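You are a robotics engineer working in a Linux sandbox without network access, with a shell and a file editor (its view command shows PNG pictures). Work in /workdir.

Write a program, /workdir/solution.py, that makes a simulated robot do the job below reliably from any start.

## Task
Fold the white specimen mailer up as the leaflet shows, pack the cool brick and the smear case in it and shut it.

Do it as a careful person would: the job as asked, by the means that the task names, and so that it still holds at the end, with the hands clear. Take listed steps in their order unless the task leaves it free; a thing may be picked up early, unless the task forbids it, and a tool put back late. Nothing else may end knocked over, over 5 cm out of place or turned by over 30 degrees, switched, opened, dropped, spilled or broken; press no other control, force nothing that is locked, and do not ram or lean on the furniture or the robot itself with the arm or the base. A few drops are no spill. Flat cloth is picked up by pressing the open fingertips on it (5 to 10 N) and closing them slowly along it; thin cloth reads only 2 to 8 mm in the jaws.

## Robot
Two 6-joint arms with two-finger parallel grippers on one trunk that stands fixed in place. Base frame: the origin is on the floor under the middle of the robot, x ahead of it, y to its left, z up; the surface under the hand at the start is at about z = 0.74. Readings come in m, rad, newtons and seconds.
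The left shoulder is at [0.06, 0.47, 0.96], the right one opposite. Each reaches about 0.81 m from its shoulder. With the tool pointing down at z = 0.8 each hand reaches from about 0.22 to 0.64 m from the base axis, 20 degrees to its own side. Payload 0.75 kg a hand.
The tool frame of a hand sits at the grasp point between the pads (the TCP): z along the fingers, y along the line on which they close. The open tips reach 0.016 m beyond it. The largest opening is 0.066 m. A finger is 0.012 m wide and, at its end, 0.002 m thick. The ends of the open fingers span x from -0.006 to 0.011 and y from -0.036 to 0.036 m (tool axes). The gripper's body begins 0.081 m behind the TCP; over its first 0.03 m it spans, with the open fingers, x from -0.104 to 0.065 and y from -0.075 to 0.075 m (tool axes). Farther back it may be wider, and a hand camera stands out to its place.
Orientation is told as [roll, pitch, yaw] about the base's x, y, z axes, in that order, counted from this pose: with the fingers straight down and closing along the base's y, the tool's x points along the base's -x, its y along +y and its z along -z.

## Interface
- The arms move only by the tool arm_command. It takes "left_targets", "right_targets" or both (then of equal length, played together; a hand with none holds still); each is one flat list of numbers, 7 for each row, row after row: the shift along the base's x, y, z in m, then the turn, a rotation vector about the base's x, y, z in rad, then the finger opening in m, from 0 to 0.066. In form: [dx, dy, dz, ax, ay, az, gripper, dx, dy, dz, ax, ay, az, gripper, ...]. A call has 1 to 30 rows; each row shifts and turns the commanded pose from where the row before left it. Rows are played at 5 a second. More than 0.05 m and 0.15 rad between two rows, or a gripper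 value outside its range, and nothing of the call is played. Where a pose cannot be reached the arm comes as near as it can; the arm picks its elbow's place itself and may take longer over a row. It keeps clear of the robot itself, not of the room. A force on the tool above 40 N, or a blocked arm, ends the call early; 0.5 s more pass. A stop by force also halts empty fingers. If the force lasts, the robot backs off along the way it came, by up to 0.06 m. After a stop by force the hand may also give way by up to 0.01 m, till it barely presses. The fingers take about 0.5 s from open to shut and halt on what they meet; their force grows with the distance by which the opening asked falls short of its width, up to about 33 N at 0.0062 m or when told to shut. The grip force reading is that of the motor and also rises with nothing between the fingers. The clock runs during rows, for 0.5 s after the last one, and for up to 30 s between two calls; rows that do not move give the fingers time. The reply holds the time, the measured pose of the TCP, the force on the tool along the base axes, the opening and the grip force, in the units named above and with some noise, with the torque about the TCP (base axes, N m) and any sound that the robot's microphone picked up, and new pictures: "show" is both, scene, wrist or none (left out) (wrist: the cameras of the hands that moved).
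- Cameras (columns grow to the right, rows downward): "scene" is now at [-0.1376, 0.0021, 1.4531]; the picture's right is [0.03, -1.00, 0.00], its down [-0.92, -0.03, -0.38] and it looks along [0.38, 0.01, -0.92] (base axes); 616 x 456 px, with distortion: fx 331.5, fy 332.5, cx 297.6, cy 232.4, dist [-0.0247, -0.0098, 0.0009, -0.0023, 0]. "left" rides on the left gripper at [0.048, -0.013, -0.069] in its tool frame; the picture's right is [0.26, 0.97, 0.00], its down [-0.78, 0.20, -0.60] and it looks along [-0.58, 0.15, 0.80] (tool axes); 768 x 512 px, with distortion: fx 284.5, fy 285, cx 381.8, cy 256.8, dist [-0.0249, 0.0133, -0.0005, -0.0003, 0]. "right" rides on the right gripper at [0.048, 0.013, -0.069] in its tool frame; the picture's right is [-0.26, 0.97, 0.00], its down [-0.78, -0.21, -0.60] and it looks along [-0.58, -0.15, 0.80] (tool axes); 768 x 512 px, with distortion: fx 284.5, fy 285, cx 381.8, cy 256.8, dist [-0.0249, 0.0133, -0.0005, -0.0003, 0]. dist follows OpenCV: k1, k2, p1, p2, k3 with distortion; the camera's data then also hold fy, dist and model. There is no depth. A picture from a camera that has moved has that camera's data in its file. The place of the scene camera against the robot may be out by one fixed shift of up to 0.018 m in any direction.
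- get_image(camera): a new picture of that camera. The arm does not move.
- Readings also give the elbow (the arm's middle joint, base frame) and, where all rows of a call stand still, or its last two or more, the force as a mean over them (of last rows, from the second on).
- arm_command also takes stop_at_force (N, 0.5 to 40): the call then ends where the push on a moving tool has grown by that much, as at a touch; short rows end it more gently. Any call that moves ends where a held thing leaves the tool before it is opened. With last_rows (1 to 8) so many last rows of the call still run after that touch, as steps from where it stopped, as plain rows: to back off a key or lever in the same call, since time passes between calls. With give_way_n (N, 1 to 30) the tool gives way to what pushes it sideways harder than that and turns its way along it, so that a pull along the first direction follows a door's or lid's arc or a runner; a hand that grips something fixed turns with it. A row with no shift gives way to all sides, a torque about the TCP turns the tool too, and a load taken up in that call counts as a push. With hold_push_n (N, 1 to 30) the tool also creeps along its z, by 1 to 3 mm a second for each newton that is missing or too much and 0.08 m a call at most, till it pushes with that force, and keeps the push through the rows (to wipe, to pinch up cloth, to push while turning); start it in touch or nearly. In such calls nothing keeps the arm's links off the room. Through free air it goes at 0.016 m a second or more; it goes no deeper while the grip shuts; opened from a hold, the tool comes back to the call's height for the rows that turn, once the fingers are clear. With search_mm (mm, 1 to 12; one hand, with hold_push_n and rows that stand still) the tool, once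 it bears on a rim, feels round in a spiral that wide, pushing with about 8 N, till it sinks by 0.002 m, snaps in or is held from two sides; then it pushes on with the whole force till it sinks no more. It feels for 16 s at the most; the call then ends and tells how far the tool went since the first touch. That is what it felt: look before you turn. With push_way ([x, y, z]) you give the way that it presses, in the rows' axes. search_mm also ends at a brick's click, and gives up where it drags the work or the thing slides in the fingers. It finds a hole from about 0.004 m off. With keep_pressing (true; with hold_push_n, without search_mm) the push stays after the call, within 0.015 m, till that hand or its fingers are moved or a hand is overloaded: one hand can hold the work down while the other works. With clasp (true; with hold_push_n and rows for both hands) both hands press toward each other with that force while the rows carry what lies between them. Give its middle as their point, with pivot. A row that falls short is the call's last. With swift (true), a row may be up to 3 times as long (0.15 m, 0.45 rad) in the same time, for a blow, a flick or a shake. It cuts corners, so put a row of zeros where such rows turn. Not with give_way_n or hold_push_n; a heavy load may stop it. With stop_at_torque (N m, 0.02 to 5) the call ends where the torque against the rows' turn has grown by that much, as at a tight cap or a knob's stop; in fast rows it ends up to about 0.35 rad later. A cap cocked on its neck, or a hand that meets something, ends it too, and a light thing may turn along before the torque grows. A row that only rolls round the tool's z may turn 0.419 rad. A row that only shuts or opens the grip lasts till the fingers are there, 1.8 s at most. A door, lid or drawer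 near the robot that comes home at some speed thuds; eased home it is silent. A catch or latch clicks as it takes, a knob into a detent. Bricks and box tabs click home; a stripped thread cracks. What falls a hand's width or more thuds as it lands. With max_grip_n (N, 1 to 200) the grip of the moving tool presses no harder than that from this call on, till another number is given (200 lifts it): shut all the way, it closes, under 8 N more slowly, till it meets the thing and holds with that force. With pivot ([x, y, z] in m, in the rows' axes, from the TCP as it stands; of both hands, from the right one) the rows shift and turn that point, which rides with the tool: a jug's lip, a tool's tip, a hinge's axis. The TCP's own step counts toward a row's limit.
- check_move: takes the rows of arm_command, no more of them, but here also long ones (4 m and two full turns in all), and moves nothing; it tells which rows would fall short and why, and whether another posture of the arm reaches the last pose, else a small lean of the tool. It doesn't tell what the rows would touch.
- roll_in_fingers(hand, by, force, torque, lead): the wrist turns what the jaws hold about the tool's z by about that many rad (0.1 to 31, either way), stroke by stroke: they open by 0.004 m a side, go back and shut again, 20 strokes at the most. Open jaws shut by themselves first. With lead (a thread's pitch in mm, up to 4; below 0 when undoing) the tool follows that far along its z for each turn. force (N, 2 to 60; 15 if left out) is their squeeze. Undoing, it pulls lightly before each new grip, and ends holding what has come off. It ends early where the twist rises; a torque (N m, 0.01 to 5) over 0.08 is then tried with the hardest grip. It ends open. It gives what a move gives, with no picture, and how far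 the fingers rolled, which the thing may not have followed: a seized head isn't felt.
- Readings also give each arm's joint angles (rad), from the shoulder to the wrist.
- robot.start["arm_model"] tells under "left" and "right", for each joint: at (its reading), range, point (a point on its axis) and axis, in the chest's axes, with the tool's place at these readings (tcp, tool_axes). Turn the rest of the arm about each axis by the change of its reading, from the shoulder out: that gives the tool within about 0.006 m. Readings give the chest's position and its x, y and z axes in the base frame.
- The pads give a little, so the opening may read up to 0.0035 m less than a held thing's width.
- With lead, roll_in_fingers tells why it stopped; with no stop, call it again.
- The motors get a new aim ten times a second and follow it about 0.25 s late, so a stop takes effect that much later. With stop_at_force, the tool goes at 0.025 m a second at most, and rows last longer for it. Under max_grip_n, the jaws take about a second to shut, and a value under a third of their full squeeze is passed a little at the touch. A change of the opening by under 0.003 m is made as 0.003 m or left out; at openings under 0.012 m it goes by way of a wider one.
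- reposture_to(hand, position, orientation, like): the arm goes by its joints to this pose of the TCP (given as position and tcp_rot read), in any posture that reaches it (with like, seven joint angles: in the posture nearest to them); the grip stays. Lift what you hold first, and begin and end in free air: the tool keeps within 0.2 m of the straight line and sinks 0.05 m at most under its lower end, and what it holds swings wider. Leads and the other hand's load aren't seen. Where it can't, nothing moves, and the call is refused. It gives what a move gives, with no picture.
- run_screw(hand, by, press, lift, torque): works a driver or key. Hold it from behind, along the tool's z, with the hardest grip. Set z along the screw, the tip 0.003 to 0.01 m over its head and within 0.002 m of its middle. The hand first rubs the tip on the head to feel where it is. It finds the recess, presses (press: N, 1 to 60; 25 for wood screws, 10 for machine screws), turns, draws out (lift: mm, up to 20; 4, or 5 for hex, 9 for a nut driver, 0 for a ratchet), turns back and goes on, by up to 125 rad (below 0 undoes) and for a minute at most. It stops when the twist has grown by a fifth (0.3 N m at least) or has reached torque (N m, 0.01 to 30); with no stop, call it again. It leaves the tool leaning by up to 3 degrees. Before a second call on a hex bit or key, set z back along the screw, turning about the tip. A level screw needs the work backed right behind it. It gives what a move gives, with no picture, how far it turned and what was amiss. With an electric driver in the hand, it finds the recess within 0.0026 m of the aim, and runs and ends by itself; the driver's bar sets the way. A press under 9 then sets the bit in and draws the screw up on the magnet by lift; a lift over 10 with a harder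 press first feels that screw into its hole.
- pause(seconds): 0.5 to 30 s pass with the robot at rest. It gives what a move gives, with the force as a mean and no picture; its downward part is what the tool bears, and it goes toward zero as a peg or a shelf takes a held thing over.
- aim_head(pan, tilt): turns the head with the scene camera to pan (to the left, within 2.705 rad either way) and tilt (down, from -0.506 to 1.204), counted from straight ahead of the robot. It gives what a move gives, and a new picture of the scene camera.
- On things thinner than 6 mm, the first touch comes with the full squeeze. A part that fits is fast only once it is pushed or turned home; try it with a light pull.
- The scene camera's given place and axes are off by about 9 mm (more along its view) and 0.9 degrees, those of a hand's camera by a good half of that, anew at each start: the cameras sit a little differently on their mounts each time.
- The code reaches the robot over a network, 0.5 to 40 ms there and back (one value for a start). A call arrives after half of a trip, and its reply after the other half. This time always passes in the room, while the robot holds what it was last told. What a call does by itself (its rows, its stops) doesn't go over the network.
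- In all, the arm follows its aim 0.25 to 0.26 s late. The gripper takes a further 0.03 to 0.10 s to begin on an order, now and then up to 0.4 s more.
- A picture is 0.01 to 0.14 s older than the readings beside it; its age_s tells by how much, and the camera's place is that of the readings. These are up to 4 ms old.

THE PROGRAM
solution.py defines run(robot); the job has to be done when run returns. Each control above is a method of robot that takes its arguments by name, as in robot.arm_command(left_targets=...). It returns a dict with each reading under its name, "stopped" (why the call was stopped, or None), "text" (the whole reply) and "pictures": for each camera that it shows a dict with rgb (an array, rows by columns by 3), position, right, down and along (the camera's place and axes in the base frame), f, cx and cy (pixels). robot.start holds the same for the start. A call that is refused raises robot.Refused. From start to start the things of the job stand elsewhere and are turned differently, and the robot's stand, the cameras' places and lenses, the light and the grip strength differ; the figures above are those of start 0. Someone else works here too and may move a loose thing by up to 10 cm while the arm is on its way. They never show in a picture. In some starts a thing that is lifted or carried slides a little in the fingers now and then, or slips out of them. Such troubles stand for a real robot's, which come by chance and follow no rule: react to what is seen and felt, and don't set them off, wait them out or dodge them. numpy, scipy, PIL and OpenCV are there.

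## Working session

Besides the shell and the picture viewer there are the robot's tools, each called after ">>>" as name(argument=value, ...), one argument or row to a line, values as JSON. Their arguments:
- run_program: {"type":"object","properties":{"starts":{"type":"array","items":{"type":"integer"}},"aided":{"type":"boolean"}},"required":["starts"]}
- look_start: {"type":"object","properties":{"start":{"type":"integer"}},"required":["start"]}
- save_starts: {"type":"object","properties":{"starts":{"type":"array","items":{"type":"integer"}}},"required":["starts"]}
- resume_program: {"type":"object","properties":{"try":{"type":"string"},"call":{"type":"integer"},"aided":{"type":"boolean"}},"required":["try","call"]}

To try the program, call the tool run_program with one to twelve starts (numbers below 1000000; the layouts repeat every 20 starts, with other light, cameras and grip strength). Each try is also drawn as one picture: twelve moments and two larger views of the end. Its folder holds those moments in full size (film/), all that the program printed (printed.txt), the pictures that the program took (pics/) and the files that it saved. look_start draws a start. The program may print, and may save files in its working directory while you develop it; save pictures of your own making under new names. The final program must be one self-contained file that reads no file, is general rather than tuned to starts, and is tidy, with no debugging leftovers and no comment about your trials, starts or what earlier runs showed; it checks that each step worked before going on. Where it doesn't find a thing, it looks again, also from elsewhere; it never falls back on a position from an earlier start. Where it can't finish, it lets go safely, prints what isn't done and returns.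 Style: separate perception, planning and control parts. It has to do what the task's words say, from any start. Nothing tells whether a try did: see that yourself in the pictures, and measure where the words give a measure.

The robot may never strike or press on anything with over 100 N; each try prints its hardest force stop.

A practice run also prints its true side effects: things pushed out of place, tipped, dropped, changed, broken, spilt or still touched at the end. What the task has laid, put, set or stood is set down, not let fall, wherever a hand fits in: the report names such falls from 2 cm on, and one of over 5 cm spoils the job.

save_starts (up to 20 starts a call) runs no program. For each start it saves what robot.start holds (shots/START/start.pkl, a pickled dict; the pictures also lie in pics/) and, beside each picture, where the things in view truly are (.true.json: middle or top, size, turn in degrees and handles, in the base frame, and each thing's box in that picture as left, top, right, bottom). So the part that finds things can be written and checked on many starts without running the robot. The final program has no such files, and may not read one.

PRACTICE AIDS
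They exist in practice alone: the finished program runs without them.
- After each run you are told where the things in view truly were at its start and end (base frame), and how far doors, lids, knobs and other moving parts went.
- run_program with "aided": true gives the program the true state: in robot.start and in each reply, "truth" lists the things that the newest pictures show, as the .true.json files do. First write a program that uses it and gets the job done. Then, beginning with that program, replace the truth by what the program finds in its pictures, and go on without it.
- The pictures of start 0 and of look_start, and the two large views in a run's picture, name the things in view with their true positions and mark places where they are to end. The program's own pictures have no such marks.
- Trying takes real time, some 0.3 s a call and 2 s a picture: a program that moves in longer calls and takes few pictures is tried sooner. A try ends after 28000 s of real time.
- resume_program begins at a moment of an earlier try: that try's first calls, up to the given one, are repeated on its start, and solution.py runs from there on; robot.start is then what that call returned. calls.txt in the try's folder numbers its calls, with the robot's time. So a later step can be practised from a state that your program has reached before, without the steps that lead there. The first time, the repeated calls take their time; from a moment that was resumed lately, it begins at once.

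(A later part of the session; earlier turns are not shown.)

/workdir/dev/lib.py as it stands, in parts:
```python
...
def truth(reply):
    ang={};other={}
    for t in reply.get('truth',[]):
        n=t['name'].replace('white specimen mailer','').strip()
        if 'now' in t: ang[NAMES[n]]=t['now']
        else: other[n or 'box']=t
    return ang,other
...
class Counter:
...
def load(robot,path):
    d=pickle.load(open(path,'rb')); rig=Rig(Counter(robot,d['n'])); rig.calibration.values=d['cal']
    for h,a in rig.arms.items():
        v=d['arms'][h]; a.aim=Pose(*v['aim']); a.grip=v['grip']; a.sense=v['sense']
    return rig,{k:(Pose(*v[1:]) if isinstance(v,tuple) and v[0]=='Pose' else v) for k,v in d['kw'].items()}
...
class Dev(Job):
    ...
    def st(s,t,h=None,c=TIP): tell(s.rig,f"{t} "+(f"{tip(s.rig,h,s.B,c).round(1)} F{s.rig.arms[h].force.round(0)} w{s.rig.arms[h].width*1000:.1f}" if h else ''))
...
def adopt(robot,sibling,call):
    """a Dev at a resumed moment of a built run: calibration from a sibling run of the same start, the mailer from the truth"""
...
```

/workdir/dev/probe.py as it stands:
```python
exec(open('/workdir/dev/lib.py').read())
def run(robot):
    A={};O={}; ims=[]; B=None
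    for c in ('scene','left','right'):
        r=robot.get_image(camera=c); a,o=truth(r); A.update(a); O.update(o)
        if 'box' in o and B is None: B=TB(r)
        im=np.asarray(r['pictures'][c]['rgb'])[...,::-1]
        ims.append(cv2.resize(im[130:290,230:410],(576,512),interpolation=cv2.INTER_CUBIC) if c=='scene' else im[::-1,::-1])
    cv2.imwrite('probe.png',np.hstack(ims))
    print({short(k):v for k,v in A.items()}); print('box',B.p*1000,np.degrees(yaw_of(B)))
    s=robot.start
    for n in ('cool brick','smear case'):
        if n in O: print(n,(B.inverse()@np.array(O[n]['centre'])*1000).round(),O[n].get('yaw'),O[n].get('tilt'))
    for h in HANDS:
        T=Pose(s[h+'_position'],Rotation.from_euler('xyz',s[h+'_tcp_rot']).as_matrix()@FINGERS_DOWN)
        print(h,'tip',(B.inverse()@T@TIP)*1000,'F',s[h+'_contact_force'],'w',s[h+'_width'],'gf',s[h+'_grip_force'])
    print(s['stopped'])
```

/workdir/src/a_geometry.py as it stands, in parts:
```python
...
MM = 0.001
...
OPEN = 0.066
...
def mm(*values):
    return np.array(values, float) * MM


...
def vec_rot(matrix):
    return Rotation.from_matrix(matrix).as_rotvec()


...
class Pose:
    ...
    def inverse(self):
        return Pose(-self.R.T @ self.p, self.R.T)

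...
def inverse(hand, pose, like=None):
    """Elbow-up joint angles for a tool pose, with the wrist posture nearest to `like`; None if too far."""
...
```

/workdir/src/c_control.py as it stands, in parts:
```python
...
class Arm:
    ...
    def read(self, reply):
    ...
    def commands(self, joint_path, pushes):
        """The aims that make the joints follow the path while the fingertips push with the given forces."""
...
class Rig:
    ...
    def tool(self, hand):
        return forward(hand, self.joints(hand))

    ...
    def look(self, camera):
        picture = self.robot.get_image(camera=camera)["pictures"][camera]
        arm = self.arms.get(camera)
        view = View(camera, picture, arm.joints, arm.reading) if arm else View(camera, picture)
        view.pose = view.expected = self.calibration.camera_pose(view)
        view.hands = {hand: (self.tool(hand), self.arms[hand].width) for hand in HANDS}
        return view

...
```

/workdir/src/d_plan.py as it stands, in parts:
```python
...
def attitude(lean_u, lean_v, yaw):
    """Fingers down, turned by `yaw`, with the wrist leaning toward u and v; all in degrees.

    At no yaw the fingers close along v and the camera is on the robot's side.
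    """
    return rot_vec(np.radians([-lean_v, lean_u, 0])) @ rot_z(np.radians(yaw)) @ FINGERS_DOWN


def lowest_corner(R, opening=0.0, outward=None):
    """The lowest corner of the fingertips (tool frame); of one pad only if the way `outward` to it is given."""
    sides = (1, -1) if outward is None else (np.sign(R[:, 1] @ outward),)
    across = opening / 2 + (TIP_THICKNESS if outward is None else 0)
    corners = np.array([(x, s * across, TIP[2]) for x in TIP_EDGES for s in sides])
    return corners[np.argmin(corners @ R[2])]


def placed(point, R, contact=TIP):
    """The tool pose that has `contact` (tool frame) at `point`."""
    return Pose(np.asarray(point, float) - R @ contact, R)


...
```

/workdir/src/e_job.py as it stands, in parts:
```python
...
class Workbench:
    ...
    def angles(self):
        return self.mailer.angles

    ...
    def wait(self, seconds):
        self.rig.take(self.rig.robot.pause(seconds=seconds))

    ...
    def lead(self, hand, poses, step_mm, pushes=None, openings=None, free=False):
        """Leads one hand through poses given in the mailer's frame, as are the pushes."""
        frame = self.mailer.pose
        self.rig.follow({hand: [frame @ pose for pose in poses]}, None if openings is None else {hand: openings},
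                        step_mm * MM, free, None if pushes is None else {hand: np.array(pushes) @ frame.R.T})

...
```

View /tmp/a.png

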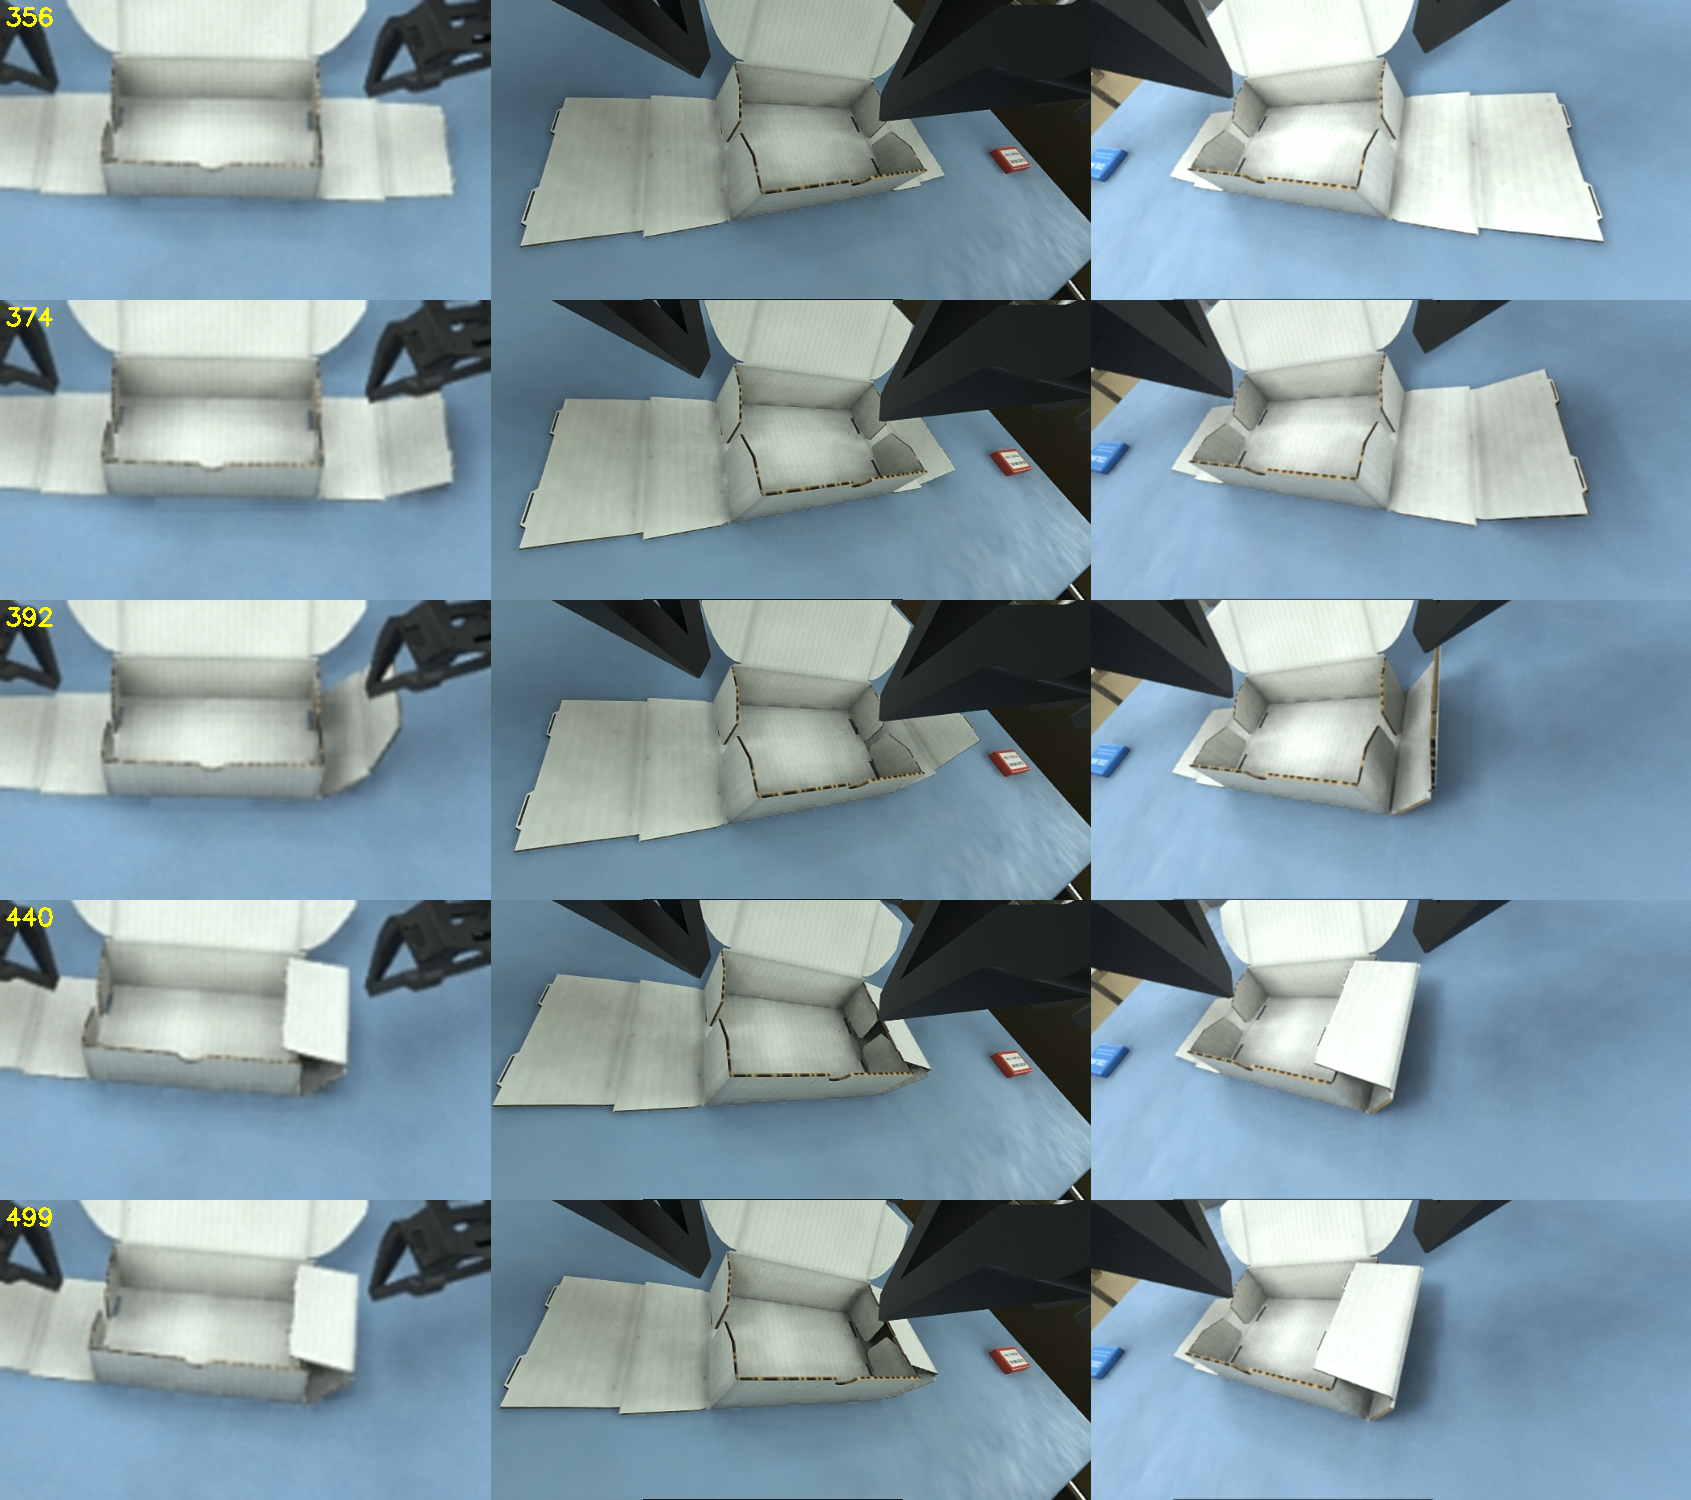

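```bash
cd /workdir; cat > solution.py <<'EOF'
exec(open('/workdir/dev/probe.py').read())
_probe=run
def run(robot):
    _probe(robot); d=adopt(robot,'132_start513',422)
    for h in HANDS: d.st('cal',h); print(np.degrees(vec_rot((d.B.inverse()@d.rig.tool(h)).R)))
EOF
```

```text
(no output)
```

>>> resume_program(
  try="131_start513",
  call=422,
  aided=true,
)

```text
start 513: the program ran to its end; ended at 1085 s after 6 calls; force stops 0; side effects: post box is still touched; post box right inner is still touched; picture: runs/134_start513/film.png
truly, at the start (base frame, m): white specimen mailer middle [0.358, 0.034, 0.741], turned -66.0 degrees; cool brick middle [0.367, 0.351, 0.748], turned 105.0 degrees; white specimen mailer inside top [0.361, 0.036, 0.743], turned -66.0 degrees; smear case middle [0.52, -0.235, 0.748], turned 52.0 degrees; white specimen mailer right front ear middle [0.329, -0.11, 0.741], turned to -0.0 degrees (shut 90.0, open 0.0); white specimen mailer right outer wall middle [0.409, -0.083, 0.741], turned to -0.0 degrees (shut 90.0, open 0.0); white specimen mailer right wall top middle [0.422, -0.112, 0.741], turned to 0.0 degrees (shut 90.0, open 0.0); white specimen mailer front wall middle [0.28, 0.0, 0.741], turned to 0.0 degrees (shut 90.0, open 0.0); white specimen mailer right inner wall middle [0.435, -0.141, 0.741], turned to 0.0 degrees (shut 90.0, open 0.0); white specimen mailer right back ear middle [0.483, -0.042, 0.741], turned to 0.0 degrees (shut 90.0, open 0.0); white specimen mailer left outer wall middle [0.306, 0.151, 0.741], turned to -0.0 degrees (shut 90.0, open 0.0); white specimen mailer left wall top middle [0.293, 0.18, 0.741], turned to 0.0 degrees (shut 90.0, open 0.0); white specimen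 mailer back wall middle [0.436, 0.069, 0.741], turned to -0.0 degrees (shut 90.0, open 0.0); white specimen mailer left back ear middle [0.386, 0.178, 0.741], turned to 0.0 degrees (shut 90.0, open 0.0); white specimen mailer left inner wall middle [0.28, 0.209, 0.741], turned to 0.0 degrees (shut 90.0, open 0.0); white specimen mailer left front ear middle [0.232, 0.11, 0.741], turned to -0.0 degrees (shut 90.0, open 0.0)
truly, at the end (base frame, m): white specimen mailer middle [0.406, -0.001, 0.741], turned -91.0 degrees; cool brick middle [0.362, 0.437, 0.748], turned 89.0 degrees; white specimen mailer inside top [0.41, -0.001, 0.743], turned -91.0 degrees; smear case middle [0.36, -0.44, 0.748], turned 90.0 degrees; white specimen mailer right outer wall middle [0.404, -0.102, 0.771], turned to 84.1 degrees (shut 90.0, open 0.0); white specimen mailer right wall top middle [0.404, -0.103, 0.802], turned to 46.0 degrees (shut 90.0, open 0.0); white specimen mailer right inner wall middle [0.404, -0.079, 0.786], turned to 89.0 degrees (shut 90.0, open 0.0); white specimen mailer right front ear middle [0.371, -0.096, 0.771], turned to 89.0 degrees (shut 90.0, open 0.0); white specimen mailer left front ear middle [0.375, 0.095, 0.771], turned to 89.2 degrees (shut 90.0, open 0.0); white specimen mailer front wall middle [0.348, 0.0, 0.77], turned to 86.3 degrees (shut 90.0, open 0.0); white specimen mailer left back ear middle [0.443, 0.092, 0.771], turned to 91.5 degrees (shut 90.0, open 0.0); white specimen mailer back wall middle [0.466, -0.002, 0.771], turned to 84.7 degrees (shut 90.0, open 0.0); white specimen mailer left outer wall middle [0.409, 0.126, 0.742], turned to 0.0 degrees (shut 90.0, open 0.0); white specimen mailer left wall top middle [0.41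, 0.159, 0.742], turned to 0.1 degrees (shut 90.0, open 0.0); white specimen mailer right lid wing middle [0.499, -0.111, 0.844], turned to 1.3 degrees (shut 90.0, open 0.0); white specimen mailer lid middle [0.501, -0.003, 0.843], turned to -31.2 degrees (shut 90.0, open 0.0)
truly, parts that move: white specimen mailer right front ear turns from 90 (shut) to 0 (open) degrees: -0 at the start, -26.3 to 151.8 on the way, 89 at the end; white specimen mailer right outer wall turns from 90 (shut) to 0 (open) degrees: -0 at the start, -0 to 90.5 on the way, 84.1 at the end; white specimen mailer right wall top turns from 90 (shut) to 0 (open) degrees: 0 at the start, 0 to 61.3 on the way, 46 at the end; white specimen mailer front wall turns from 90 (shut) to 0 (open) degrees: 0 at the start, 0 to 148 on the way, 86.3 at the end; white specimen mailer right inner wall turns from 90 (shut) to 0 (open) degrees: 0 at the start, 0 to 137.1 on the way, 89 at the end; white specimen mailer right back ear turns from 90 (shut) to 0 (open) degrees: 0 at the start, -53.3 to 149.9 on the way, 88.5 at the end; white specimen mailer left outer wall turns from 90 (shut) to 0 (open) degrees: -0 at the start, -4.7 to 2.3 on the way, 0 at the end; white specimen mailer left wall top turns from 90 (shut) to 0 (open) degrees: 0 at the start, -0.3 to 1.4 on the way, 0.1 at the end
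{'RO': 84.1, 'RT': 46.0, 'RI': 89.0, 'RFE': 89.0, 'RBE': 88.5, 'LFE': 89.2, 'front': 86.3, 'LBE': 91.5, 'back': 84.6, 'LO': 0.0, 'LT': 0.1, 'RW': 1.3, 'lid': -31.2}
box [406.4  -1.  740. ] -1.3068194380647578
cool brick [-54. 437.   8.] 89.0 0
smear case [ -36. -440.    8.] 90.0 0
left tip [-19.89  29.37   3.27] F [1.5, -3.8, 19.1] w 0.0 gf 23.3
right tip [-23.94 -81.78  24.77] F [0.7, 4.2, 16.7] w 0.0482 gf 7.9
None
{'front': 86.3, 'back': 84.7, 'lid': -31.2, 'tuck': 0.0, 'LFE': 89.2, 'LBE': 91.5, 'LW': 0.0, 'LO': 0.0, 'LT': 0.1, 'LI': 0.0, 'RFE': 89.0, 'RBE': 0.0, 'RW': 1.3, 'RO': 84.1, 'RT': 46.0, 'RI': 89.0}
#425 cal [-18.5  35.3   4.9] F[ 2. -4. 19.] w0.0 back=84.6 front=86.3 LBE=91.5 LFE=89.2 RBE=88.5 RFE=89.0 RI=89.1 RO=84.1 RT=46.0 RW=1.3 n12 [406, -1, 741] -91.0 
[ 117.09 -117.26   19.25]
#425 cal [ -8.1 -90.1  29.7] F[ 1.  4. 17.] w48.2  n12 [406, -1, 741] -91.0 
[ -0.49 148.94  85.07]
```

View /workdir/runs/134_start513/probe.png

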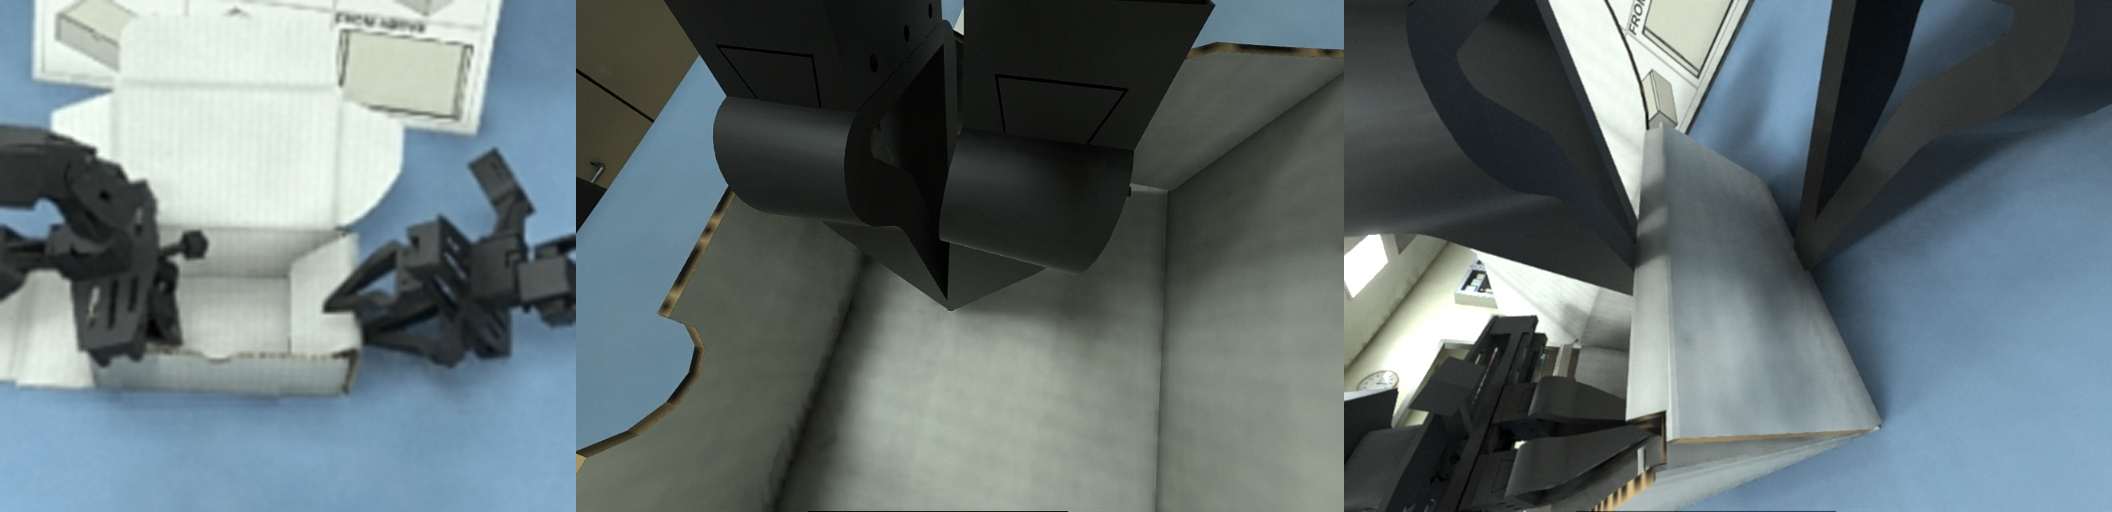

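```bash
cd /workdir; grep -ho "squared [0-9/na]* F[0-9-]*, half [0-9/na]* F[0-9-]*, gripped [0-9/na]*" runs/{094,096,105,118,132}_*/full.txt | awk '{print $2,$3,$5,$8}' | sort | tr '\n' ';'; echo; cat /tmp/reg_old.txt /tmp/reg_new.txt; cat > dev/regcmp.py <<'EOF'
import pickle,sys,numpy as np
np.set_printoptions(precision=1,suppress=True,linewidth=200)
D=[pickle.load(open(f,'rb')) for f in sys.argv[1:]]; K=[k for k in D[0] if all(k in d for d in D)]
for d in D:
    print(len(K),'cert',np.percentile([d[k]['cert']*100 for k in K],(0,5,50)),'dp',np.percentile([np.abs(d[k]['dp']).max() for k in K],(50,95,100)),'t',np.mean([d[k]['t'] for k in K]).round(1))
    for kind in ('front','back','lid','ear','outer','inner','wing','tuck'):
        e=[abs(v) for k in K for c,v in d[k]['err'].items() if c.split()[-1]==kind and not (kind in('lid','tuck') and d[k]['A'].get('lid',0)>60)]
        print('  ',kind,len(e),np.percentile(e,(50,95,100)),end='')
    print(); print('  ',[(k[14:-4],c,round(v)) for k in K for c,v in d[k]['err'].items() if abs(v)>(25 if 'inner' in c else 6) and d[k]['A'].get('lid',0)<60])
EOF
python3 dev/regcmp.py /tmp/reg_old.pkl /tmp/reg_new.pkl; sed -n 1,140p src/a_geometry.py | grep -n "" | sed -n 95,140p; grep -n "def lowest_corner" -A14 src/*.py; grep -n "def attitude" -A8 src/*.py;  grep -n "def against" -A14 src/*.py
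```

```text
88/98/34 F17, 89/98/58 90/68/110;89/99/26 F17, 89/98/58 90/70/110;90/100/25 F18, 89/98/60 90/74/106;
260
260
260 cert [67.8 82.4 90.9] dp [2.7 6.4 6.9] t 4.2
   front 53 [0.2 0.8 1.8]   back 38 [ 0.2 10.4 10.8]   lid 32 [0.3 1.  1.1]   ear 156 [ 1.2  2.4 92.8]   outer 73 [0.4 1.8 2.3]   inner 73 [ 8.2 15.1 17.7]   wing 16 [1.2 1.7 1.8]   tuck 1 [0.5 0.5 0.5]
   [('086_start14/m_108', 'back', -10), ('086_start14/m_132', 'back', -11), ('086_start14/m_156', 'back', -11), ('133_start514/m_249', 'left front ear', -93)]
260 cert [67.8 84.  93.7] dp [2.7 6.4 6.9] t 4.0
   front 53 [0.2 0.7 1.7]   back 38 [ 0.2 10.4 10.8]   lid 32 [0.3 1.  1.2]   ear 156 [0.6 1.2 1.7]   outer 73 [0.5 1.6 2.2]   inner 73 [ 8.  17.1 17.7]   wing 16 [1.2 1.8 1.8]   tuck 1 [0.4 0.4 0.4]
   [('086_start14/m_108', 'back', -10), ('086_start14/m_132', 'back', -11), ('086_start14/m_156', 'back', -11)]
95:    def toward(self, other, share):
96:        turn = vec_rot(other.R @ self.R.T)
97:        return Pose(self.p + share * (other.p - self.p), rot_vec(share * turn) @ self.R)
98:
99:    def gap(self, other):
100:        """Distance and angle to another pose."""
101:        return np.linalg.norm(other.p - self.p), np.linalg.norm(vec_rot(other.R @ self.R.T))
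102:
103:    def near(self, other, distance, angle):
104:        return all(np.less(self.gap(other), (distance, angle)))
105:
106:
107:def nudge(six):
108:    """The small pose change given by a rotation vector and a shift."""
109:    return Pose(six[3:6], rot_vec(six[:3]))
110:
111:
112:def table_pose(x, y, yaw, z=TABLE_Z):
113:    return Pose((x, y, z), rot_z(yaw))
114:
115:
116:# ---- the arms ----
117:
118:FINGERS_DOWN = np.diag([-1.0, 1.0, -1.0])
119:UPPER_ARM, FOREARM, FOREARM_RADIUS, WRIST_TO_TCP = np.array([0.05955, 0, 0.3]), 0.3, 0.045, 0.2
120:JOINT_RANGE = np.array([[-3.054, 3.054], [-1.815, 1.221], [0.035, 3.106],
121:                        [-3.054, 3.054], [-1.832, 2.199], [-3.054, 3.054]])
122:
123:
124:def shoulder(hand):
125:    return np.array([0.06, 0.47 * SIDE[hand], 0.96])
126:
127:
128:def arm_chain(hand, q):
129:    """Tool pose, and a point on each joint's axis with that axis, at joint angles q."""
130:    s = -SIDE[hand]
131:    waist = rot_z(s * q[0])
132:    upper = waist @ rot_y(q[1])
133:    fore = upper @ rot_y(q[2])
134:    rolled = fore @ rot_z(s * q[3])
135:    tool = rolled @ rot_y(q[4]) @ rot_z(s * q[5])
136:    root = shoulder(hand)
137:    elbow = root + upper @ UPPER_ARM
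138:    wrist = elbow + FOREARM * fore[:, 2]
139:    points = np.array([root, root, elbow, wrist, wrist, wrist])
140:    axes = np.array([(0, 0, s), waist[:, 1], waist[:, 1], s * fore[:, 2], rolled[:, 1], s * tool[:, 2]])
src/d_plan.py:26:def lowest_corner(R, opening=0.0, outward=None):
src/d_plan.py-27-    """The lowest corner of the fingertips (tool frame); of one pad only if the way `outward` to it is given."""
src/d_plan.py-28-    sides = (1, -1) if outward is None else (np.sign(R[:, 1] @ outward),)
src/d_plan.py-29-    across = opening / 2 + (TIP_THICKNESS if outward is None else 0)
src/d_plan.py-30-    corners = np.array([(x, s * across, TIP[2]) for x in TIP_EDGES for s in sides])
src/d_plan.py-31-    return corners[np.argmin(corners @ R[2])]
src/d_plan.py-32-
src/d_plan.py-33-
src/d_plan.py-34-def placed(point, R, contact=TIP):
src/d_plan.py-35-    """The tool pose that has `contact` (tool frame) at `point`."""
src/d_plan.py-36-    return Pose(np.asarray(point, float) - R @ contact, R)
src/d_plan.py-37-
src/d_plan.py-38-
src/d_plan.py-39-def survey_poses(hand, blank):
src/d_plan.py-40-    """Hand poses from which the camera sees the blank, in postures that differ in every joint."""
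src/d_plan.py:18:def attitude(lean_u, lean_v, yaw):
src/d_plan.py-19-    """Fingers down, turned by `yaw`, with the wrist leaning toward u and v; all in degrees.
src/d_plan.py-20-
src/d_plan.py-21-    At no yaw the fingers close along v and the camera is on the robot's side.
src/d_plan.py-22-    """
src/d_plan.py-23-    return rot_vec(np.radians([-lean_v, lean_u, 0])) @ rot_z(np.radians(yaw)) @ FINGERS_DOWN
src/d_plan.py-24-
src/d_plan.py-25-
src/d_plan.py-26-def lowest_corner(R, opening=0.0, outward=None):
src/d_plan.py:129:def against(angles, name, spot, R, opening=0.0, finger=None):
src/d_plan.py-130-    """The tool pose with a fingertip at `spot` (u, v in mm) of a panel's outer face, backed off till it only touches.
src/d_plan.py-131-
src/d_plan.py-132-    All is in the mailer's frame. With an open hand, `finger` points from its middle to the finger that touches.
src/d_plan.py-133-    """
src/d_plan.py-134-    panel = panel_poses(angles)[name]
src/d_plan.py-135-    outward = -panel.R[:, 2]
src/d_plan.py-136-    sides = (1, -1) if finger is None else (int(np.sign(R[:, 1] @ finger)),)
src/d_plan.py-137-    tips = np.array([(x, s * (opening / 2 + y), TIP[2]) for x in TIP_EDGES for s in sides for y in (0, TIP_THICKNESS)])
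src/d_plan.py-138-    pose = placed(panel @ mm(*spot, 0), R, tips.mean(0))
src/d_plan.py-139-    points = pose.inverse() @ (panel @ (panel_points(name) * (1, 1, 0)))
src/d_plan.py-140-    fingers = hand_solids("left", round(opening / MM))
src/d_plan.py-141-    depths = [fingers[(1 - s) // 2].last_exit(points, -R.T @ outward) for s in sides]
src/d_plan.py-142-    return pose.shifted(max(*depths, ((tips.mean(0) - tips) @ R.T @ outward).max()) * outward)
src/d_plan.py-143-grep: runs/094_*/full.txt: No such file or directory
grep: runs/096_*/full.txt: No such file or directory
grep: runs/105_*/full.txt: No such file or directory
```

```bash
cd /workdir; sed -n 349,398p runs/131_start513/calls.txt | cut -c1-22 | tr '\n' ';'; echo; echo; sed -n 350,384p runs/132_start513/calls.txt | cut -c1-22 | tr '\n' ';'; ls runs/131_start513/film; grep -ho "squared.*" runs/0[789]*/printed.txt runs/1*/printed.txt runs/*/full.txt| grep -o "squared [0-9/na]* F[0-9-]*, half [0-9/na]* F[0-9-]*, gripped [0-9/na]*" | awk '{print $2,$3,$5,$8}' | sort | tr '\n' ';'
```

```text
349 877.8 s arm_comman;350 882.8 s arm_comman;351 885.0 s arm_comman;352 885.0 s get_image;353 885.1 s get_image;354 885.1 s get_image;355 895.5 s arm_comman;356 895.5 s get_image;357 897.0 s arm_comman;358 898.7 s arm_comman;359 901.3 s arm_comman;360 902.6 s arm_comman;361 909.2 s arm_comman;362 910.2 s arm_comman;363 916.8 s arm_comman;364 920.7 s arm_comman;365 923.4 s arm_comman;366 929.0 s pause;367 935.5 s arm_comman;368 937.7 s arm_comman;369 941.2 s pause;370 947.2 s arm_comman;371 948.6 s arm_comman;372 949.7 s arm_comman;373 952.0 s arm_comman;374 957.2 s arm_comman;375 958.3 s arm_comman;376 964.3 s arm_comman;377 965.2 s arm_comman;378 966.4 s arm_comman;379 969.6 s arm_comman;380 970.8 s arm_comman;381 976.8 s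 arm_comman;382 977.7 s arm_comman;383 979.3 s arm_comman;384 982.5 s arm_comman;385 983.7 s arm_comman;386 989.5 s arm_comman;387 990.4 s arm_comman;388 992.3 s arm_comman;389 995.0 s arm_comman;390 996.2 s arm_comman;391 1001.8 s arm_comma;392 1002.7 s arm_comma;393 1004.4 s arm_comma;394 1007.1 s arm_comma;395 1008.5 s arm_comma;396 1010.9 s arm_comma;397 1014.1 s arm_comma;398 1014.1 s get_image;

350 859.6 s get_image;351 859.7 s get_image;352 859.8 s get_image;353 870.4 s arm_comman;354 870.5 s get_image;355 871.9 s arm_comman;356 873.4 s arm_comman;357 876.2 s arm_comman;358 877.6 s arm_comman;359 884.1 s arm_comman;360 885.1 s arm_comman;361 891.7 s arm_comman;362 897.2 s arm_comman;363 902.8 s pause;364 902.8 s get_image;365 909.9 s arm_comman;366 912.1 s arm_comman;367 915.6 s pause;368 915.6 s get_image;369 921.7 s arm_comman;370 923.6 s arm_comman;371 925.1 s arm_comman;372 925.2 s get_image;373 926.9 s arm_comman;374 931.9 s arm_comman;375 933.1 s arm_comman;376 938.8 s arm_comman;377 939.8 s arm_comman;378 941.1 s arm_comman;379 943.7 s arm_comman;380 946.7 s arm_comman;381 946.7 s get_image;382 946.8 s get_image;383 946.8 s get_image;384 954.3 s arm_comman;00_0s.png
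01_378s.png
02_896s.png
03_1211s.png
04_1612s.png
05_1829s.png
06_2094s.png
07_2392s.png
08_2535s.png
09_2674s.png
10_2842s.png
11_2975s.png
85/48/86 F15, 89/57/106 90/60/119;85/56/78 F14, 89/57/103 90/60/119;85/60/76 F16, 89/58/104 90/65/115;86/57/78 F16, 89/59/102 90/63/117;88/98/34 F17, 89/98/58 90/68/110;89/98/32 F17, 89/98/57 90/71/109;89/98/32 F19, 89/98/58 90/72/108;89/98/34 F14, 89/98/58 90/69/105;89/99/25 F18, 90/99/58 90/74/106;89/99/26 F17, 89/98/58 90/70/110;90/100/23 F17, 89/98/59 90/73/97;90/100/24 F17, 90/99/58 90/71/109;90/100/25 F18, 89/98/60 90/74/106;90/98/31 F17, 89/98/59 90/72/100;90/99/30 F17, 90/98/57 90/72/108;
```

```bash
cd /workdir; grep -h "squared 8[56]" runs/*/printed.txt runs/*/full.txt -l; grep -h "squared 8[56]" runs/*/printed.txt runs/*/full.txt | cut -c1-330; echo; grep -H "make .* wall.*slip" runs/0[89]*/printed.txt runs/1*/printed.txt runs/*/full.txt | cut -c6-260; echo; grep -n "def wall_grip" -A10 src/d_plan.py; grep -n "def flap_angles" -A4 src/*.py; grep -n "INNER_END\b" src/a_geometry.py | head -3;  grep -n "outer\|\" top\|inner" src/a_geometry.py | head
```

```text
runs/093_start127/printed.txt
@403 latch right wall: z -0.3, squared 85/55/80 F14, <415 rslip> half 89/54/105 F3, gripped 90/61/118 F1, #450 417 21 -3° front=83 back=82 lid=-33 RO=52 RI=61;
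@450 latch right wall AGAIN: z -0.5 0.1, #462 406 -3 1° c0.65; z -0.4, squared 85/48/86 F15, half 89/57/106 F1, gripped 90/60/119 F-2, #509 414 6 -3° front=83 back=82 lid=-33 RO=52 RI=61;
@509 latch right wall AGAIN: z -0.2, squared 85/56/78 F14, half 89/57/103 F2, gripped 90/60/119 F0, #556 419 14 -9° front=83 back=81 lid=-33 RO=51 RI=52;
@556 latch right wall AGAIN: z -0.5 0.1, #568 404 -3 -2° c0.83; z -0.2, squared 86/57/78 F16, half 89/59/102 F2, gripped 90/63/117 F0, #615 413 3 -7° front=83 back=81 lid=-33 RO=52 RI=63;
@647 latch right wall AGAIN: z -0.5, squared 85/60/76 F16, half 89/58/104 F3, gripped 90/65/115 F-0, <670 click, click> #677 410 1 -0° front=87 back=87 lid=-30 RO=90 RI=103;

118_start410/full.txt:@436 make left wall AGAIN: z 0.1, <448 lslip> <457 click, click> #464 414 -1 -1° front=88 back=90 lid=-32 LO=89 LI=94;
118_start412/full.txt:@317 make right wall AGAIN: z 0.2, <329 rslip> <333 rslip> <339 click, click> #346 410 4 1° front=88 back=88 lid=-32 RO=90 RI=101;
118_start413/full.txt:@452 make left wall AGAIN: z -0.9, <465 lslip> <466 lslip> <475 click, click> #482 414 -2 -1° front=89 back=90 lid=-33 LO=89 LI=94;
118_start414/full.txt:@349 make right wall AGAIN: z 0.2, <361 rslip> <370 click, click> #377 411 1 -0° front=87 back=88 lid=-29 RO=90 RI=97;
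118_start414/full.txt:@426 make left wall AGAIN: z -0.6, <438 lslip> <439 lslip> <440 lslip> <449 click, click> #456 418 -6 -0° front=89 back=90 lid=-30 LO=89 LI=96;
118_start415/full.txt:@347 make right wall AGAIN: z -0.3, <363 rslip> <369 click, click> #376 411 7 1° front=87 back=88 lid=-32 RO=90 RI=95;
118_start415/full.txt:@426 make left wall AGAIN: z 0.5, <439 lslip> <448 click, click> #455 414 4 1° front=89 back=90 lid=-33 LO=89 LI=97;
118_start416/full.txt:@343 make right wall AGAIN: z -0.5, <355 rslip> <364 click, click> #371 411 8 0° front=87 back=88 lid=-31 RO=90 RI=103;
118_start416/full.txt:@420 make left wall AGAIN: z 0.3, <432 lslip> <441 click, click> #448 417 2 0° front=88 back=90 lid=-31 LO=89 LI=103;
118_start418/full.txt:@386 make left wall AGAIN: z -0.2, <398 lslip> <399 lslip> <403 lslip> <409 click, click> #416 418 -2 -3° front=89 back=90 lid=-33 LO=89 LI=101;
118_start419/full.txt:@407 make left wall AGAIN: z -0.3, <419 lslip> <428 click, click> #435 412 4 0° front=89 back=90 lid=-31 LO=89 LI=94;
118_start422/full.txt:@333 make right wall AGAIN: z -0.9, <348 rslip> <355 click, click> #362 408 10 -2° front=87 back=88 lid=-30 RO=90 RI=98;
118_start428/full.txt:@326 make right wall AGAIN: z -0.2, <338 rslip> <342 stopped in row 4 (left hand): the force on the tool passed its limit at 40 N (the readings are from after the stop)> <348 click, click> #355 407 -2 1° front=88 back=90 lid=-33 RO=9
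118_start428/full.txt:@422 make left wall AGAIN: z -0.3, <435 lslip> <444 click, click> #451 413 -9 0° front=89 back=91 lid=-34 LO=89 LI=94;
132_start515/full.txt:@337 make right wall AGAIN: z -1.0, <348 rslip> squared 90/100/23 F19, <352 rslip> half 90/99/58 F3, <357 rslip> gripped 90/70/110 F-0, <364 click, click> #371 411 6 1° front=87 back=88 lid=-30 RO=90 RI=103;
132_start515/full.txt:@419 make left wall AGAIN: z -0.0, squared 89/98/32 F15, <432 lslip> half 89/98/56 F4, gripped 90/72/108 F-1, <443 click, click> #450 414 3 0° front=89 back=90 lid=-31 LO=89 LI=94;

167:def wall_grip(hand, height, rock=0):
168-    """A hand's pose astride its side wall, with the fingertips at that height (mm), rocked inward by so many degrees."""
169-    s = SIDE[hand]
170-    middle = mm(-5, 95 * s, (60 + height) / 2)
171-    return Pose(middle, rot_x(np.radians(s * rock))) @ placed(mm(0, 0, (height - 60) / 2), attitude(-18, 0, 0))
172-
173-
174-def flap_angles(side, outer, top, inner):
175-    return {f"{side} outer": outer, f"{side} top": top, f"{side} inner": inner}
176-
177-
src/d_plan.py:174:def flap_angles(side, outer, top, inner):
src/d_plan.py-175-    return {f"{side} outer": outer, f"{side} top": top, f"{side} inner": inner}
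src/d_plan.py-176-
src/d_plan.py-177-
src/d_plan.py-178-def between(knots, parts):
247:EAR_V, TOP_V, INNER_V, INNER_END = 94.8 * MM, 156.4 * MM, 163.1 * MM, 220.4 * MM
290:        add("outer", "base", BASE_V, both_ends([(58, 98.2), (58, 156.4)]))
291:        add("top", f"{side} outer", TOP_V, both_ends([(54, 156.4), (54, 163.1)]))
292:        add("inner", f"{side} top", INNER_V, both_ends([(54, 163.1), (50.8, 220.4)]))
348:        if item.pose is None or self.angles["left outer"] < 80:
```

```bash
cd /workdir; python3 - <<'EOF'
import glob,re
# how the first roll went in every full run: calls between the confirm picture and the 5 s pause, and the number of rocks
from collections import Counter
out=Counter(); odd=[]
for f in sorted(glob.glob('runs/1[1-3]*_start*/calls.txt')):
    L=[l.split() for l in open(f) if l[0].isdigit()]; T=[float(l[1]) for l in L]; K=[l[3] for l in L]
    for i in range(5,len(L)-8):
        if K[i]=='pause' and abs(T[i]-T[i-1]-5.55)<0.2:
            j=next((j for j in range(i+1,i+7) if K[j]=='pause' and abs(T[j]-T[j-1]-3.55)<0.2),None)
            if j:
                dur=round(T[i-1]-T[i-2],1); e=next((e for e in range(j+6,len(L)-1) if K[e]==K[e+1]=='get_image'),len(L))
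                n=sum(k=='arm_command' for k in K[j:e]); out[(dur>5,n)]+=1
                if dur<5 or n>12: odd.append((f[5:-10],i+1,dur,n))
print(out); print(odd)
EOF
```

```text
Counter({(True, 11): 75, (True, 12): 33, (True, 28): 8, (True, 29): 5, (True, 13): 3, (False, 11): 2, (False, 28): 2, (False, 12): 1})
[('113_start401', 350, 2.7, 11), ('113_start404', 329, 5.6, 13), ('113_start407', 338, 5.5, 13), ('127_start502', 424, 5.5, 13), ('127_start507', 339, 3.3, 11), ('131_start513', 366, 2.7, 28), ('131_start513', 422, 5.6, 29), ('131_start513', 479, 5.6, 28), ('131_start513', 523, 5.6, 29), ('131_start513', 580, 5.6, 28), ('131_start513', 644, 5.6, 29), ('131_start513', 701, 5.6, 28), ('131_start513', 757, 5.5, 28), ('131_start513', 801, 5.6, 29), ('131_start513', 858, 5.5, 28), ('131_start513', 902, 5.6, 28), ('131_start513', 958, 5.6, 28), ('131_start513', 1002, 5.5, 29), ('131_start513', 1059, 5.5, 28), ('132_start515', 350, 2.7, 12), ('134_start513', 366, 2.7, 28)]
```

```bash
cd /workdir; cat > dev/x1.py <<'EOF'
exec(open('/workdir/dev/lib.py').read())
def begin(robot):
    d=adopt(robot,'132_start513',422); rig=d.rig; d.angles['right back ear']=89
    for h,p in (('left',(0,0,-13)),('right',(0,2,-16))):
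        a=rig.arms[h]; a.aim=a.commands([a.joints],[np.array(p,float)])[0]
    rig.arms['left'].grip=0.0; rig.arms['left'].holding=True
    return d
def tl(d,t):
    rig=d.rig; rig.look('right'); A=truth(rig.robot.last)[0]; T=d.B.inverse()@rig.tool('right')
    print(t,[A.get('right '+k) for k in ('outer','top','inner')],rig.arms['right'].force,(T@lowest_corner(T.R,rig.arms['right'].width,(0,1,0))*1000).round(1))
hand='right'; s=-1; inward=np.array([0,1.0,0])
def astride(v, z, outside, lean=0):
    R = attitude(np.interp(lean, (10, 25), (-18, -10)), s * lean, 0)
    opening = min((outside - v) * MM / np.cos(np.radians(lean)),OPEN)
    return placed(mm(-12, s * v, z), R, lowest_corner(R, opening, inward)), opening
def roll(d,knots):
    poses, openings = zip(*[astride(*row[:4]) for row in knots])
    d.lead(hand, poses, 2, [push * inward - (0, 0, weight) for *_, weight, push in knots], openings)
EOF
cat > solution.py <<'EOF'
exec(open('/workdir/dev/x1.py').read())
def run(robot):
    d=begin(robot); tl(d,'start')
    for k in ((80,54,104,60,16,2),(77,54,101,60,16,5),(74,54,98,60,16,8),(74,52,98,60,20,8),(74,52,98,60,24,8),(74,52,98,60,24,12)):
        roll(d,[k,k]); d.wait(1); tl(d,k)
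EOF
grep -n "class Panel" -A22 src/a_geometry.py; sed -n 270,284p src/a_geometry.py
```

```text
251:class Panel:
252-    """One flat piece of the blank: its outline (mm), and the crease that joins it to its parent."""
253-
254-    def __init__(self, parent, pivot, axis, outline):
255-        self.parent = parent
256-        self.pivot = np.array([pivot[0], pivot[1], CARD / 2])
257-        self.axis = np.array([axis[0], axis[1], 0.0])
258-        points = np.array(outline, float) * MM
259-        ahead = np.roll(points, -1, 0)
260-        anticlockwise = (points[:, 0] * ahead[:, 1] - points[:, 1] * ahead[:, 0]).sum() > 0
261-        self.outline = points if anticlockwise else points[::-1]
262-
263-
264-def blank_panels():
265-    def both_sides(half):
266-        return half + [(u, -v) for u, v in half[::-1]]
267-
268-    def both_ends(half):
269-        return half + [(-u, v) for u, v in half[::-1]]
270-
271-    ear = [(59.5, 94.8), (59.5, 144.3), (63.5, 148.2), (96.7, 148.2), (110.8, 123.1), (112.6, 94.8)]
272-    wing = [(117.2, 87.2), (118.8, 96), (122.6, 104), (129, 112), (137.8, 120), (149.6, 128.4),
273-            (163.7, 136.6), (200.9, 136.6), (218.4, 87.2)]

    ear = [(59.5, 94.8), (59.5, 144.3), (63.5, 148.2), (96.7, 148.2), (110.8, 123.1), (112.6, 94.8)]
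    wing = [(117.2, 87.2), (118.8, 96), (122.6, 104), (129, 112), (137.8, 120), (149.6, 128.4),
            (163.7, 136.6), (200.9, 136.6), (218.4, 87.2)]
    panels = {
        "base": Panel(None, (0, 0), (1, 0), both_sides([(-56.5, 98.2), (56.5, 98.2)])),
        "front": Panel("base", (-BASE_U, 0), (0, 1), both_sides(
            [(-104.2, 3), (-107.5, 8.3), (-114.7, 11), (-114.7, 96.3), (-56.5, 96.3)])),
        "back": Panel("base", (BASE_U, 0), (0, -1), both_sides([(56.5, 96.3), (114.4, 96.3)])),
        "lid": Panel("back", (LID_U, 0), (0, -1), both_sides([(114.4, 88.3), (224.4, 88.3)])),
        "tuck": Panel("lid", (TUCK_U, 0), (0, -1), both_sides(
            [(224.4, 82.7), (255, 82.7), (263.5, 81), (270.5, 76.3), (275.2, 69.3), (276.9, 61)])),
    }
    for side, s in SIDE.items():
        def add(name, parent, v, outline):
```

>>> resume_program(
  try="131_start513",
  call=422,
  aided=true,
)

```text
start 513: the program ran to its end; ended at 1102 s after 22 calls; force stops 0; side effects: post box is still touched; post box right side is still touched; post box right inner is still touched; picture: runs/135_start513/film.png
truly, at the start (base frame, m): white specimen mailer middle [0.358, 0.034, 0.741], turned -66.0 degrees; cool brick middle [0.367, 0.351, 0.748], turned 105.0 degrees; white specimen mailer inside top [0.361, 0.036, 0.743], turned -66.0 degrees; smear case middle [0.52, -0.235, 0.748], turned 52.0 degrees; white specimen mailer right front ear middle [0.329, -0.11, 0.741], turned to -0.0 degrees (shut 90.0, open 0.0); white specimen mailer right outer wall middle [0.409, -0.083, 0.741], turned to -0.0 degrees (shut 90.0, open 0.0); white specimen mailer right wall top middle [0.422, -0.112, 0.741], turned to 0.0 degrees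 (shut 90.0, open 0.0); white specimen mailer front wall middle [0.28, 0.0, 0.741], turned to 0.0 degrees (shut 90.0, open 0.0); white specimen mailer right inner wall middle [0.435, -0.141, 0.741], turned to 0.0 degrees (shut 90.0, open 0.0); white specimen mailer right back ear middle [0.483, -0.042, 0.741], turned to 0.0 degrees (shut 90.0, open 0.0); white specimen mailer left outer wall middle [0.306, 0.151, 0.741], turned to -0.0 degrees (shut 90.0, open 0.0); white specimen mailer left wall top middle [0.293, 0.18, 0.741], turned to 0.0 degrees (shut 90.0, open 0.0); white specimen mailer back wall middle [0.436, 0.069, 0.741], turned to -0.0 degrees (shut 90.0, open 0.0); white specimen mailer left back ear middle [0.386, 0.178, 0.741], turned to 0.0 degrees (shut 90.0, open 0.0); white specimen mailer left inner wall middle [0.28, 0.209, 0.741], turned to 0.0 degrees (shut 90.0, open 0.0); white specimen mailer left front ear middle [0.232, 0.11, 0.741], turned to -0.0 degrees (shut 90.0, open 0.0)
truly, at the end (base frame, m): white specimen mailer middle [0.406, -0.001, 0.741], turned -91.0 degrees; cool brick middle [0.362, 0.437, 0.748], turned 89.0 degrees; white specimen mailer inside top [0.41, -0.001, 0.743], turned -91.0 degrees; smear case middle [0.36, -0.44, 0.748], turned 90.0 degrees; white specimen mailer right outer wall middle [0.404, -0.102, 0.771], turned to 83.9 degrees (shut 90.0, open 0.0); white specimen mailer right inner wall middle [0.404, -0.079, 0.786], turned to 86.7 degrees (shut 90.0, open 0.0); white specimen mailer right wall top middle [0.404, -0.103, 0.802], turned to 47.8 degrees (shut 90.0, open 0.0); white specimen mailer right front ear middle [0.371, -0.096, 0.771], turned to 88.7 degrees (shut 90.0, open 0.0); white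 specimen mailer left front ear middle [0.375, 0.095, 0.771], turned to 89.2 degrees (shut 90.0, open 0.0); white specimen mailer front wall middle [0.348, 0.0, 0.77], turned to 86.3 degrees (shut 90.0, open 0.0); white specimen mailer left back ear middle [0.443, 0.092, 0.771], turned to 91.5 degrees (shut 90.0, open 0.0); white specimen mailer back wall middle [0.465, -0.002, 0.771], turned to 85.0 degrees (shut 90.0, open 0.0); white specimen mailer left outer wall middle [0.409, 0.126, 0.741], turned to -0.0 degrees (shut 90.0, open 0.0); white specimen mailer left wall top middle [0.41, 0.159, 0.742], turned to 0.1 degrees (shut 90.0, open 0.0); white specimen mailer right lid wing middle [0.498, -0.111, 0.845], turned to 1.3 degrees (shut 90.0, open 0.0); white specimen mailer lid middle [0.5, -0.003, 0.844], turned to -31.2 degrees (shut 90.0, open 0.0)
truly, parts that move: white specimen mailer right front ear turns from 90 (shut) to 0 (open) degrees: -0 at the start, -0 to 89 on the way, 88.7 at the end; white specimen mailer right outer wall turns from 90 (shut) to 0 (open) degrees: -0 at the start, -0 to 84.1 on the way, 83.9 at the end; white specimen mailer right wall top turns from 90 (shut) to 0 (open) degrees: 0 at the start, 0 to 47.8 on the way, 47.8 at the end; white specimen mailer front wall turns from 90 (shut) to 0 (open) degrees: 0 at the start, 0 to 86.3 on the way, 86.3 at the end; white specimen mailer right inner wall turns from 90 (shut) to 0 (open) degrees: 0 at the start, 0 to 90.3 on the way, 86.7 at the end; white specimen mailer right back ear turns from 90 (shut) to 0 (open) degrees: 0 at the start, 0 to 0 on the way, 0 at the end; white specimen mailer left outer wall turns from 90 (shut) to 0 (open) degrees: -0 at the start, -0 to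 -0 on the way, -0 at the end; white specimen mailer left wall top turns from 90 (shut) to 0 (open) degrees: 0 at the start, 0 to 0.1 on the way, 0.1 at the end
{'front': 86.3, 'back': 84.6, 'lid': -31.2, 'tuck': 0.0, 'LFE': 89.2, 'LBE': 91.5, 'LW': 0.0, 'LO': 0.0, 'LT': 0.1, 'LI': 0.0, 'RFE': 89.0, 'RBE': 0.0, 'RW': 1.3, 'RO': 84.1, 'RT': 46.0, 'RI': 89.0}
start [84.1, 46.0, 89.0] [ 0.7  4.2 16.7] [-15.5 -77.4  49.6]
(80, 54, 104, 60, 16, 2) [83.6, 44.1, 89.1] [5.7 8.2 2.2] [-15.7 -78.1  50.5]
(77, 54, 101, 60, 16, 5) [83.9, 44.0, 90.2] [-0.4  0.9  9.8] [-15.7 -75.3  48.2]
(74, 54, 98, 60, 16, 8) [84.0, 44.1, 90.3] [-0.7 -3.4 12.4] [-15.6 -74.8  47.5]
(74, 52, 98, 60, 20, 8) [83.9, 45.7, 88.7] [-2.  -4.3 17.5] [-16.  -73.   45.9]
(74, 52, 98, 60, 24, 8) [84.0, 47.3, 87.4] [-1.  -3.5 22.9] [-15.7 -72.6  45.4]
(74, 52, 98, 60, 24, 12) [83.9, 47.8, 86.7] [ 0.7 -7.3 19.6] [-15.7 -72.4  45.5]
```

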